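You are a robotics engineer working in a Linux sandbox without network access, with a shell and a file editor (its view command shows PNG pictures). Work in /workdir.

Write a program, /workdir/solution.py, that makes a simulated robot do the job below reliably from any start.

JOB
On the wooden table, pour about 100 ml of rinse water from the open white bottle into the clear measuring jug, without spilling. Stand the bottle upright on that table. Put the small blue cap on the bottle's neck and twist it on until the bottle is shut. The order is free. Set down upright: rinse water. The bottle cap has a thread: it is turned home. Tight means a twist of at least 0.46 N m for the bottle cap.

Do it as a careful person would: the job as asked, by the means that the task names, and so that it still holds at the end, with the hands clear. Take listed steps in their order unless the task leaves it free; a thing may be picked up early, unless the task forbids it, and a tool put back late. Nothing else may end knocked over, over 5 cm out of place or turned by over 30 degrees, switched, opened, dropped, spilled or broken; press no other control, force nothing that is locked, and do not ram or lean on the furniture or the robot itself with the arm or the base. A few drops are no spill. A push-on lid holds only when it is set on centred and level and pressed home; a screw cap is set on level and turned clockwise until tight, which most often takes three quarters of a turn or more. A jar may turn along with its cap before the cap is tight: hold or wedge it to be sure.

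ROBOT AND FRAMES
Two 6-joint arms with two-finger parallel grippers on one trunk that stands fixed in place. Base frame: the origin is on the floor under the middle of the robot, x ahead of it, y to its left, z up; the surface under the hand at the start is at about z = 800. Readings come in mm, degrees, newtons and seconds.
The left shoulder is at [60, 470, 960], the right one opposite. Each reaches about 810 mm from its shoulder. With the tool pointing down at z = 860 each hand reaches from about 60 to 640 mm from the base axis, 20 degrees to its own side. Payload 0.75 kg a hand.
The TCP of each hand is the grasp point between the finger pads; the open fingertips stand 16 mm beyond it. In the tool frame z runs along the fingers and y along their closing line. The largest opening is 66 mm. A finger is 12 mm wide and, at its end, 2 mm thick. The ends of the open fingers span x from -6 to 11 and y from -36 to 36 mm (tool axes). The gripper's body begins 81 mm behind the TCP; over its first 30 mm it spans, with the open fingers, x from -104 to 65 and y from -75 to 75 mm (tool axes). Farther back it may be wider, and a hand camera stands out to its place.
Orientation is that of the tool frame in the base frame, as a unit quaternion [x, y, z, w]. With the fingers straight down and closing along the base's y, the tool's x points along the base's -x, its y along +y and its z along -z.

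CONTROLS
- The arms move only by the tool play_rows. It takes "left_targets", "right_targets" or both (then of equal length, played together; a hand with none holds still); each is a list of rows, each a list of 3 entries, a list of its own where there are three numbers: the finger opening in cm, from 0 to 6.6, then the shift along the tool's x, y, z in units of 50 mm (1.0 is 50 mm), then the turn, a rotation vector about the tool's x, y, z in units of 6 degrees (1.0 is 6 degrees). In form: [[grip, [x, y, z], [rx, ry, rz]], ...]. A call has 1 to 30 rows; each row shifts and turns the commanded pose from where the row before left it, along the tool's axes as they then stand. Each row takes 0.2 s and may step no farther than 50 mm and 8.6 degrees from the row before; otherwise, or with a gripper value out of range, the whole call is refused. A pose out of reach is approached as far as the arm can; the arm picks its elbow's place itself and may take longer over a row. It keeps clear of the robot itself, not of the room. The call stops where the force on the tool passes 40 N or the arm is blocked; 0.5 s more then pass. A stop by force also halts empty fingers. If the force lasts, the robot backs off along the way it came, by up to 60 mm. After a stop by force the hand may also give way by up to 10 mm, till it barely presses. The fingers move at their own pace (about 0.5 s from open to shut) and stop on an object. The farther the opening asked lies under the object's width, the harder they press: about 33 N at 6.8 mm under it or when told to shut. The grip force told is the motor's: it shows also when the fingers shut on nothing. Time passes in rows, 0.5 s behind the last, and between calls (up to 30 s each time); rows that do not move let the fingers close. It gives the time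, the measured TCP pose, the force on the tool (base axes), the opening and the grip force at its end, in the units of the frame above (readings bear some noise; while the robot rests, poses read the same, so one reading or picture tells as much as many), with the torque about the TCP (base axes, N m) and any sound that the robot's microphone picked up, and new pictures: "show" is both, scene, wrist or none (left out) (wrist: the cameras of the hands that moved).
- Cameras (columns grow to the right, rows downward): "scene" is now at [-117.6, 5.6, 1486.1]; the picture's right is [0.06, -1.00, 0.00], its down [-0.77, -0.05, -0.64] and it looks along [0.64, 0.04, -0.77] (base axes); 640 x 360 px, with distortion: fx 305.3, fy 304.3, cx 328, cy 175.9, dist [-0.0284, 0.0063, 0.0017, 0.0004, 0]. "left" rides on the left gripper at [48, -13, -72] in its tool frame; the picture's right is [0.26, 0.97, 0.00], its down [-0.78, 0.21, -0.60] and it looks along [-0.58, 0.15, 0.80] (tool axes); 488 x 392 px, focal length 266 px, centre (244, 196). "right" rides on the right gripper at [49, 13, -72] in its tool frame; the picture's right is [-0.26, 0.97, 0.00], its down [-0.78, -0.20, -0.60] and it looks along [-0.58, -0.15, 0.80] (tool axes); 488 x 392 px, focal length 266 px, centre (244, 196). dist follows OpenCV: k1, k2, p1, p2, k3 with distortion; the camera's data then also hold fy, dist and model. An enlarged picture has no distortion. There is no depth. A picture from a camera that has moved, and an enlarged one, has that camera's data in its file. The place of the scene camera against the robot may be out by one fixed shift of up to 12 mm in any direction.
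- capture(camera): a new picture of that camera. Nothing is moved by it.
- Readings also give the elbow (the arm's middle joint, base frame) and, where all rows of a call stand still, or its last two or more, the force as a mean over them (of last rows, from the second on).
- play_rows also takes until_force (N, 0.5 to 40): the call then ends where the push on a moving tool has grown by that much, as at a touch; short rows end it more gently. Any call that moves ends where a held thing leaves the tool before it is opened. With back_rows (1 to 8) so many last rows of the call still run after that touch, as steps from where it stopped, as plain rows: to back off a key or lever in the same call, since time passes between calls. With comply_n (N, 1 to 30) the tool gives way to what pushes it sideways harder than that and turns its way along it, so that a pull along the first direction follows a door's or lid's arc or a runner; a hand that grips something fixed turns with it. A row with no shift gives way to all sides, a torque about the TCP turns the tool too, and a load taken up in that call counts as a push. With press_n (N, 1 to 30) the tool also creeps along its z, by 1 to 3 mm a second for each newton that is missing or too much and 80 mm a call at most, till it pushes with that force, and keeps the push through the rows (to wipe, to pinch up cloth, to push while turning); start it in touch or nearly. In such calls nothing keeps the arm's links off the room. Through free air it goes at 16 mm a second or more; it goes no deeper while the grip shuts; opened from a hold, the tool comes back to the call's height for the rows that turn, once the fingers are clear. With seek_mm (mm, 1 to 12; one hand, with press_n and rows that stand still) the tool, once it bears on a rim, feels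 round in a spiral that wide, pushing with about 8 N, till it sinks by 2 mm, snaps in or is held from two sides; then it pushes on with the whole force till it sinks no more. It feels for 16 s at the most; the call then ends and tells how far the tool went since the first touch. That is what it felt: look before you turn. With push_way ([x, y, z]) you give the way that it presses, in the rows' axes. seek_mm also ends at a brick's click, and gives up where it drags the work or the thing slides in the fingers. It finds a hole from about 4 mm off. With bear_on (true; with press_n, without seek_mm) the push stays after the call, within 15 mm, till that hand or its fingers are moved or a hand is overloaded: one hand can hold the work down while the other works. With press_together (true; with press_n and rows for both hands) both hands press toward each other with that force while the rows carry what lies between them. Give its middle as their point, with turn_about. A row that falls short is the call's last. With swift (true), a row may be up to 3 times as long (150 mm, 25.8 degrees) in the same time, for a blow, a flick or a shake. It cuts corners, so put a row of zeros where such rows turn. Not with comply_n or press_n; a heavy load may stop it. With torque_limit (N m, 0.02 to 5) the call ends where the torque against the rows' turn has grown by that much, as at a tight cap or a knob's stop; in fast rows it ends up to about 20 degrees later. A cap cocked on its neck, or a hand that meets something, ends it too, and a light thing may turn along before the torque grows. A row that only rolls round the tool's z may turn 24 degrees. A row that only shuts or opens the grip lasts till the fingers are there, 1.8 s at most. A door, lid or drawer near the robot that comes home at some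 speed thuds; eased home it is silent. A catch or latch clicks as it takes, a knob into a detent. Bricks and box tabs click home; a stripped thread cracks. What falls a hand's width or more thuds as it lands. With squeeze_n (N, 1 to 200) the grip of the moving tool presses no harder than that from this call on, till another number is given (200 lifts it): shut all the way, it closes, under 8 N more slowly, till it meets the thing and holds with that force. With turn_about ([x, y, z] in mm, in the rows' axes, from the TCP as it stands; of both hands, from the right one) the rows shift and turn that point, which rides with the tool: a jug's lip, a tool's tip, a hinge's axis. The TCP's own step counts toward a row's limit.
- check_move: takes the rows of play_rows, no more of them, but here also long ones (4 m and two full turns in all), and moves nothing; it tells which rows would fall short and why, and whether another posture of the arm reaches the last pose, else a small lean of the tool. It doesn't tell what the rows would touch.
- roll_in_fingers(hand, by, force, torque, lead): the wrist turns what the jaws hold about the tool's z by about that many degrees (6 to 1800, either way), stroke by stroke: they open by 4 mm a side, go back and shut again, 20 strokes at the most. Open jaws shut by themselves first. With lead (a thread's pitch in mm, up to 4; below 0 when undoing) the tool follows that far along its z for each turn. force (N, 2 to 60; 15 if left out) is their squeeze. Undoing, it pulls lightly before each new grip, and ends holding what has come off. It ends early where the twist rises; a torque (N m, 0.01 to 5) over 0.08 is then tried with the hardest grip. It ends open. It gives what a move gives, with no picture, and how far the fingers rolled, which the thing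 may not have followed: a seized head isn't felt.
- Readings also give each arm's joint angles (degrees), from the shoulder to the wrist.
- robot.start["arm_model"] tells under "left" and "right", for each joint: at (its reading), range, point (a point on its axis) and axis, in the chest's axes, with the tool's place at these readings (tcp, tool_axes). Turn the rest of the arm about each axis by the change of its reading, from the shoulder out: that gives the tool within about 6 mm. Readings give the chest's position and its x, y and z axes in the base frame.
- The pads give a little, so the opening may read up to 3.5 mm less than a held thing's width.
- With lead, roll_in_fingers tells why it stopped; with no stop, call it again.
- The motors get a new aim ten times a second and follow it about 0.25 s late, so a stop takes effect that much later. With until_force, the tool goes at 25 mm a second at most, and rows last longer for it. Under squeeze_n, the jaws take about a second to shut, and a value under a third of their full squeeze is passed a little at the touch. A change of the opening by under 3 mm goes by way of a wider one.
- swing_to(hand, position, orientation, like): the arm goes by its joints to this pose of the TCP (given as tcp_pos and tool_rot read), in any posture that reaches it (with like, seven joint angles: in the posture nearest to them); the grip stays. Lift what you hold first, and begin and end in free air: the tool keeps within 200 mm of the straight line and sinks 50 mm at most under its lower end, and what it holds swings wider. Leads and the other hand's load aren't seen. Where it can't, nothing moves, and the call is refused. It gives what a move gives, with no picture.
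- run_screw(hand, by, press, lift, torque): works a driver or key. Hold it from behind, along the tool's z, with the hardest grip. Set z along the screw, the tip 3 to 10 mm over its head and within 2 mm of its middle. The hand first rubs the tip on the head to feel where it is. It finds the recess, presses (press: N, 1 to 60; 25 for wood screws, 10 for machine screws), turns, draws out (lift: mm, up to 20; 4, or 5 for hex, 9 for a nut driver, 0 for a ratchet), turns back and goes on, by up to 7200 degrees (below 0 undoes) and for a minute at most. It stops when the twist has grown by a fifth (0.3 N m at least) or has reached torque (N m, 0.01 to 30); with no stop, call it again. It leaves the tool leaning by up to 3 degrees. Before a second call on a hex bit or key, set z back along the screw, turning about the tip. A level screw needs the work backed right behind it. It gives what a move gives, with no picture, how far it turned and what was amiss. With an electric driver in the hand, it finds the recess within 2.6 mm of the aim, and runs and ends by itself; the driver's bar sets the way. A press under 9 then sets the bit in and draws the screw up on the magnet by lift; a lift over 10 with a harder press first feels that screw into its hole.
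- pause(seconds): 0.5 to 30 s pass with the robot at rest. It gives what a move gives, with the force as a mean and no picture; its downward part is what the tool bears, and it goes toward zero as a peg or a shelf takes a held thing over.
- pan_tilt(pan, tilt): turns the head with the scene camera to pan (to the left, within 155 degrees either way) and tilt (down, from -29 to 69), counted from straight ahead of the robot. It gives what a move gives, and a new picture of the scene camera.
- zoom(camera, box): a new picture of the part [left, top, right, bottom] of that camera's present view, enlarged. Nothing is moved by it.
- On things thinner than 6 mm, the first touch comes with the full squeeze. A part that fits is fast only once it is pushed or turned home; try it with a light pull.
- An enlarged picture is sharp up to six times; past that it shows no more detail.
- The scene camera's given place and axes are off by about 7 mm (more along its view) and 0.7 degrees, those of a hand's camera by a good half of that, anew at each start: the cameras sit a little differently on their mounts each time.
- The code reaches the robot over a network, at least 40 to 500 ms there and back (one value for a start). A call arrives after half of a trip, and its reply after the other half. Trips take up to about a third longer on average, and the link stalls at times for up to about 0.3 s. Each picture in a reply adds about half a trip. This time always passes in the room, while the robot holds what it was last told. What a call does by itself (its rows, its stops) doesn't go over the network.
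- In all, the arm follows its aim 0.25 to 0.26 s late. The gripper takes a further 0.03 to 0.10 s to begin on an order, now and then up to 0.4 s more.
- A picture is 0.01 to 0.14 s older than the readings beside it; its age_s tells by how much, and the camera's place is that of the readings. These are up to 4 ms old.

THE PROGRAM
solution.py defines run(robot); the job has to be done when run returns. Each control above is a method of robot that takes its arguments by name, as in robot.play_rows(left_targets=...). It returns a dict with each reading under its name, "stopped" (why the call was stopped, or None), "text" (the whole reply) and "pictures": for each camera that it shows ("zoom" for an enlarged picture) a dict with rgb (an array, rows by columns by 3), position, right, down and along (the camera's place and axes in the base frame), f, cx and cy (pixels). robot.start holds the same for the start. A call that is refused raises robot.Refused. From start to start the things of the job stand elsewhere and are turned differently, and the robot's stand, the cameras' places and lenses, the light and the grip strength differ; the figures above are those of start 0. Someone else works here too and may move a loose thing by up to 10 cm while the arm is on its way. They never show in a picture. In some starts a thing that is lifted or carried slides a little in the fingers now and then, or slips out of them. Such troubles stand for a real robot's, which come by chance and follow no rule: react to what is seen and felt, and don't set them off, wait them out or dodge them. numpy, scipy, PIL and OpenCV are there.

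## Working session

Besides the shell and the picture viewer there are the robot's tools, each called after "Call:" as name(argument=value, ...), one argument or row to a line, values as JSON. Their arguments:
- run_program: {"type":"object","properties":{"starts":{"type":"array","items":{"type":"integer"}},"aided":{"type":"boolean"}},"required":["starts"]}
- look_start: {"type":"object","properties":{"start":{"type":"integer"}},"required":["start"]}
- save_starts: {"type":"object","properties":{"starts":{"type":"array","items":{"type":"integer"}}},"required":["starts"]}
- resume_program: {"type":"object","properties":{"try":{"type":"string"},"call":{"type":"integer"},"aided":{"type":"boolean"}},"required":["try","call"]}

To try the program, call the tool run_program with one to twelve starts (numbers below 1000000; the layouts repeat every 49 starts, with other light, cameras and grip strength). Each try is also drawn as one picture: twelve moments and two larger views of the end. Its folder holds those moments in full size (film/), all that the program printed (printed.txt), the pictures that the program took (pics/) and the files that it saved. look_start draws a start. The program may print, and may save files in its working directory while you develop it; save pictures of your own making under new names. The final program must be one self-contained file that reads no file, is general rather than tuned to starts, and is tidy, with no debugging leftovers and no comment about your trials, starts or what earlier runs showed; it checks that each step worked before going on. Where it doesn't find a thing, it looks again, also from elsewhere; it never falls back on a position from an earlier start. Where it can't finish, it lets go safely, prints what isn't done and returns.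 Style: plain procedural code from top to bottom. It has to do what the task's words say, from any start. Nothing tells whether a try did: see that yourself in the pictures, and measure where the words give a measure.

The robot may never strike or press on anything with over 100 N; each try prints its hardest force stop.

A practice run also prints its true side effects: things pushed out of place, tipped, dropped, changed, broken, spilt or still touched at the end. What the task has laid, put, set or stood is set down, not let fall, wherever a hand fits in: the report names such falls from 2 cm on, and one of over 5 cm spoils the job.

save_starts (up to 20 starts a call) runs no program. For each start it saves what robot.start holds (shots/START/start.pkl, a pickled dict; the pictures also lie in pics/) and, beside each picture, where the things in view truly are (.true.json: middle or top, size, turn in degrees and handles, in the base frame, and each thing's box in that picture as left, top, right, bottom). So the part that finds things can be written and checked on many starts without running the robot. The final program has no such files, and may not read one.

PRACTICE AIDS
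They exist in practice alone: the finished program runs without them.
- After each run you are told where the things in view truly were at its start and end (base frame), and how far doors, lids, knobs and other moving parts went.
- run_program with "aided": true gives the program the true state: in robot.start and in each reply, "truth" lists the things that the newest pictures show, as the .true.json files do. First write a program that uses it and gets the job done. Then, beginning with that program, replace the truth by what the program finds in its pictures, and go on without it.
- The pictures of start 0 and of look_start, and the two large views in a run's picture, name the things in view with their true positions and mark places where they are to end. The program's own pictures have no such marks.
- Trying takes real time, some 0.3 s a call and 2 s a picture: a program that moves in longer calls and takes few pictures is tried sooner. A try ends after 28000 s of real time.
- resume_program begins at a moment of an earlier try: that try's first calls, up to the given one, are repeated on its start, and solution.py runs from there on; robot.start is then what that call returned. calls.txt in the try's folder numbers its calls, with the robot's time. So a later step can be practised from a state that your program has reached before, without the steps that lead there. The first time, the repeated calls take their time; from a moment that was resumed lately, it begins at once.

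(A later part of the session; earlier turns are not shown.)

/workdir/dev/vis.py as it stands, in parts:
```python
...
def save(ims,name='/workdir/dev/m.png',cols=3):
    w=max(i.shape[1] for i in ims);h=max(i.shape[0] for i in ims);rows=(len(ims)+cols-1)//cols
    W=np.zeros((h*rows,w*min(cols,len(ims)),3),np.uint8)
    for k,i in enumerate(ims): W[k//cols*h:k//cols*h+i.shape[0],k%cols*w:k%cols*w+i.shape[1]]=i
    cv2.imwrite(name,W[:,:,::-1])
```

View /workdir/dev/m072_held2.png

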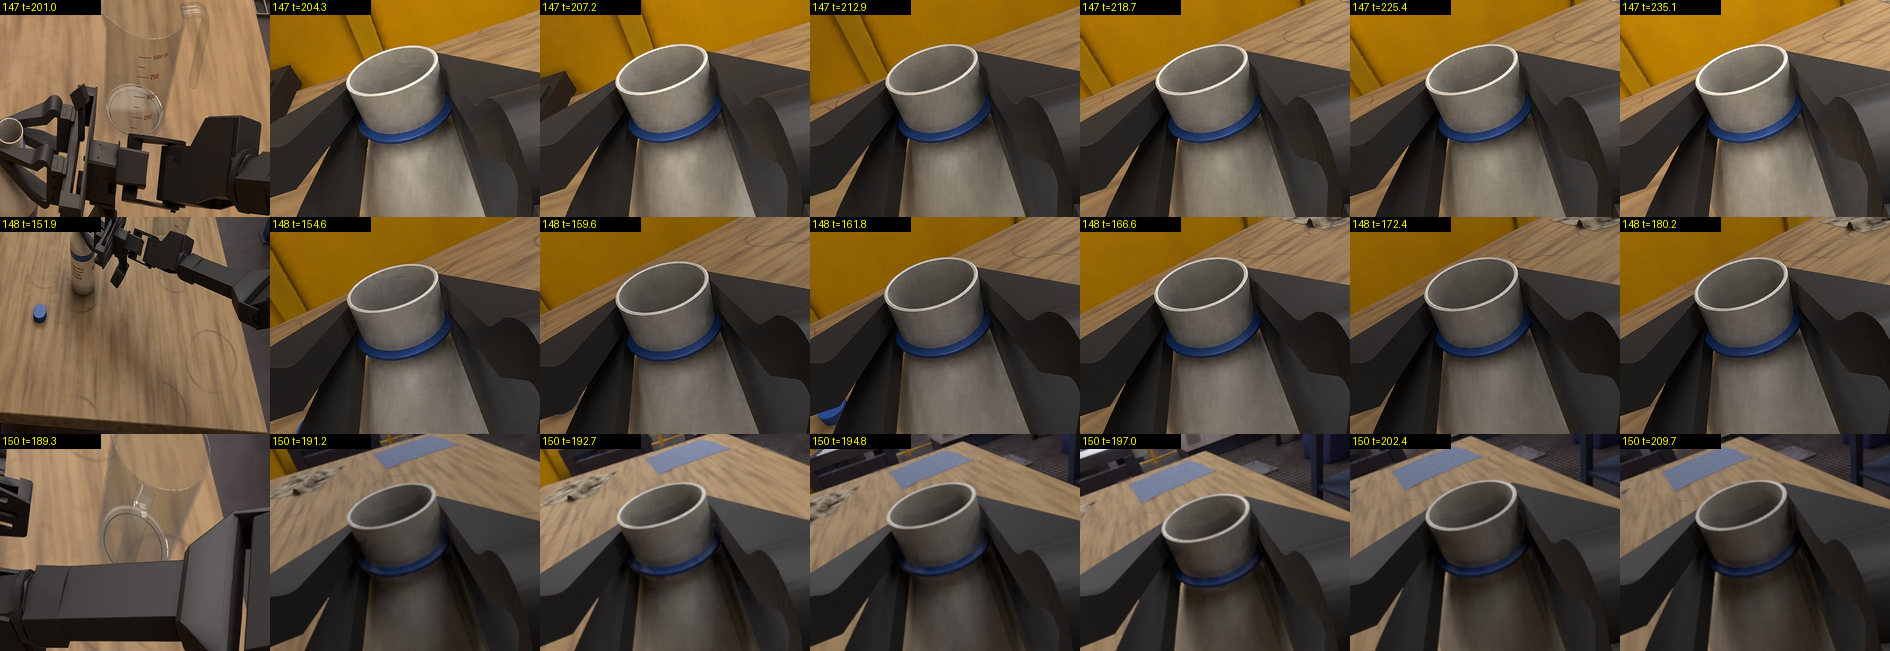

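```bash
cd /workdir; python3 - <<'E'
import glob, re, json
import numpy as np
from PIL import Image, ImageDraw
tiles=[]
for r in sorted(glob.glob('runs/072_*')):
    L=[l.split() for l in open(r+'/calls.txt') if l[0].isdigit()]
    s=''.join({'play_rows':'.','zoom':'z','capture':'c','pause':'P','swing_to':'S','pan_tilt':'T'}.get(l[3],'?') for l in L)
    Z=sorted(glob.glob(r+'/pics/*_zoom.png')); T=[l[1] for l in L if l[3]=='zoom']
    t=np.array([float(l[1]) for l in L])
    for m in re.finditer(r'z\.{5,14}SP',s):
        print(r[-3:], L[m.start()][0], t[m.start()], np.diff(t[m.start():m.end()-2]).round(1))
        if (r[-3:],t[m.start()]) in (('149',153.2),('150',154.3)):
            k=s[:m.start()].count('z')
            for j in range(k-1,k+6): tiles.append((r[-3:],T[j],Z[j]))
W,H=270,200; cols=7
M=Image.new('RGB',(W*cols,H*2))
for i,(a,t,f) in enumerate(tiles):
    im=Image.open(f).convert('RGB').resize((W,H),Image.LANCZOS)
    D=ImageDraw.Draw(im); D.rectangle((0,0,100,14),fill=(0,0,0)); D.text((2,1),f'{a} t={t}',fill=(255,255,0))
    M.paste(im,(i%cols*W,i//cols*H))
M.save('dev/m072_held3.png')
# the same pattern in debug tries, where the log tells
for r in sorted(glob.glob('runs/069_*')+glob.glob('runs/071_*')):
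    try: lg=open(r+'/log.txt').read()
    except OSError: continue
    L=[l.split() for l in open(r+'/calls.txt') if l[0].isdigit()]
    t=np.array([float(l[1]) for l in L])
    for d in re.findall(r'DROPPED ([\d.]+)',lg):
        i=int(np.argmin(abs(t-float(d))))
        print('known slip-out',r,d,np.diff(t[i-1:i+7]).round(1),[l[3][:4] for l in L[i:i+7]])
E
grep -n "CARRY_LIFT" solution.py | head -1
```

```text
142 134 249.8 [1.6 2.2 2.  1.8 2.4 2.4 6.8 2.2]
143 90 162.0 [1.1 1.1 1.  2.2 1.2 2.1 1.6 2.1 2.2 6.4]
143 173 285.1 [1.3 2.  1.8 2.5 2.  2.2 6.7 2. ]
144 136 255.6 [1.5 2.3 1.9 2.6 2.2 2.4 6.8 1.8]
147 105 235.1 [1.9 1.4 2.5 2.1 2.1 2.5 2.7 6.8]
147 196 409.3 [1.8 1.4 2.4 2.5 1.9 2.5 2.5 6.7]
148 102 180.2 [1.9 1.  2.  1.8 1.7 2.  2.2 6.6]
148 182 293.6 [1.3 1.  1.9 1.8 1.6 2.  2.2 6.4]
149 91 153.2 [2.4 1.  1.8 1.  2.  6.6 1.2]
149 119 189.5 [1.1 1.2 2.  1.6 1.8 2.2 6.6 1. ]
149 164 258.9 [1.4 1.5 2.  1.6 2.  2.2 6.7 1.2]
149 233 356.0 [2.1 1.8 1.8 1.6 1.9 2.3 6.6 1.2]
149 267 401.1 [1.3 1.  2.  1.8 1.6 2.2 2.2 5. ]
150 97 154.3 [2.6 0.9 1.8 1.  2.  6.4]
150 140 209.7 [1.3 1.  1.9 1.8 1.6 2.  2.2 6.4]
150 215 313.6 [1.3 1.  2.  1.5 2.  2.2 6.6 1.2]
151 105 181.7 [1.8 2.  1.8 1.6 2.  2.2 6.6]
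151 182 287.1 [1.9 2.  1.8 1.6 2.  2.1 6.4]
152 130 208.4 [1.2 2.  1.8 1.6 2.1 2.2 6.6 1.2]
153 91 173.9 [2.2 2.2 2.6 2.8 1.7 2.2 2.4 6.8 1.2]
153 160 289.1 [1.6 1.2 2.  2.  1.8 2.2 2.3 6.9 1.1]
153 244 435.0 [2.2 1.2 2.2 2.  1.8 2.1 2.4 6.8 2.2]
154 87 150.4 [1.8 1.  2.  1.7 1.6 2.  2.1 6.2]
154 173 270.3 [1.2 0.9 2.  1.8 2.4 1.9 2.2 6.6 0.8]
154 204 309.6 [1.3 0.9 2.  1.8 1.5 2.2 2.2 4.9]
155 141 227.3 [1.3 1.  2.  1.8 1.6 2.  2.2 6.6 2. ]
known slip-out runs/069_start124 262.7 [2.9 1.1 1.9 1.1 2.1 6.7 1.4] ['play', 'play', 'play', 'play', 'play', 'play', 'play']
known slip-out runs/069_start126 281.8 [1.4 1.  1.9 1.3 2.  6.5 1.1] ['play', 'play', 'play', 'play', 'play', 'play', 'swin']
1028:CARRY_LIFT = 22.0
```

View /workdir/dev/m072_held3.png

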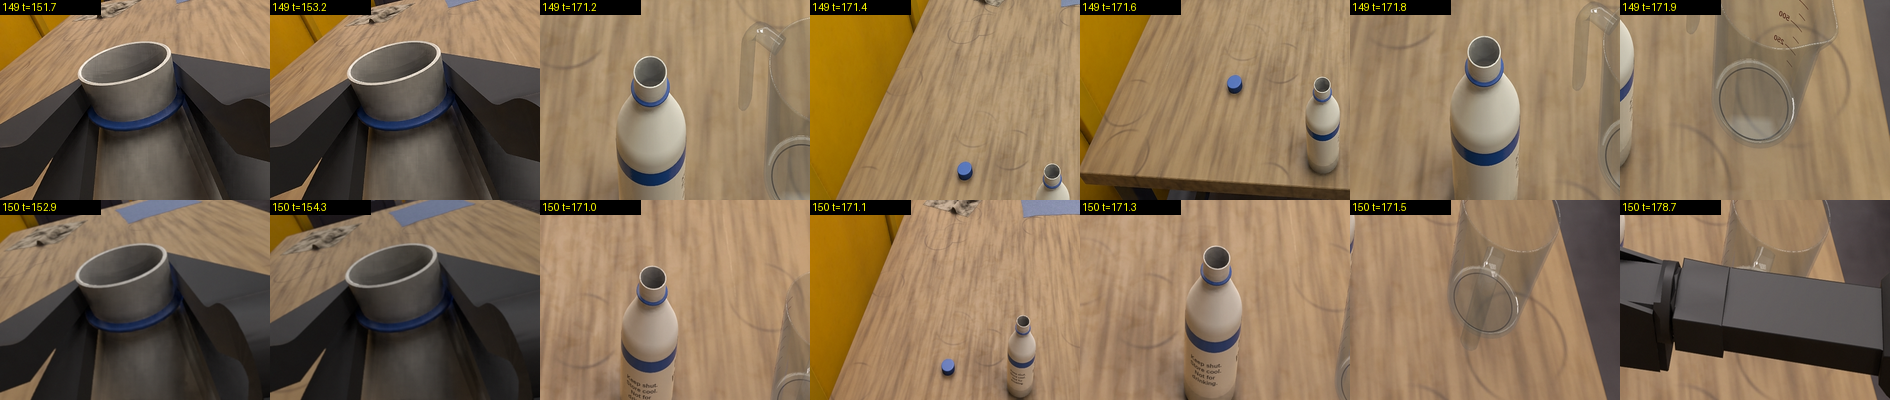

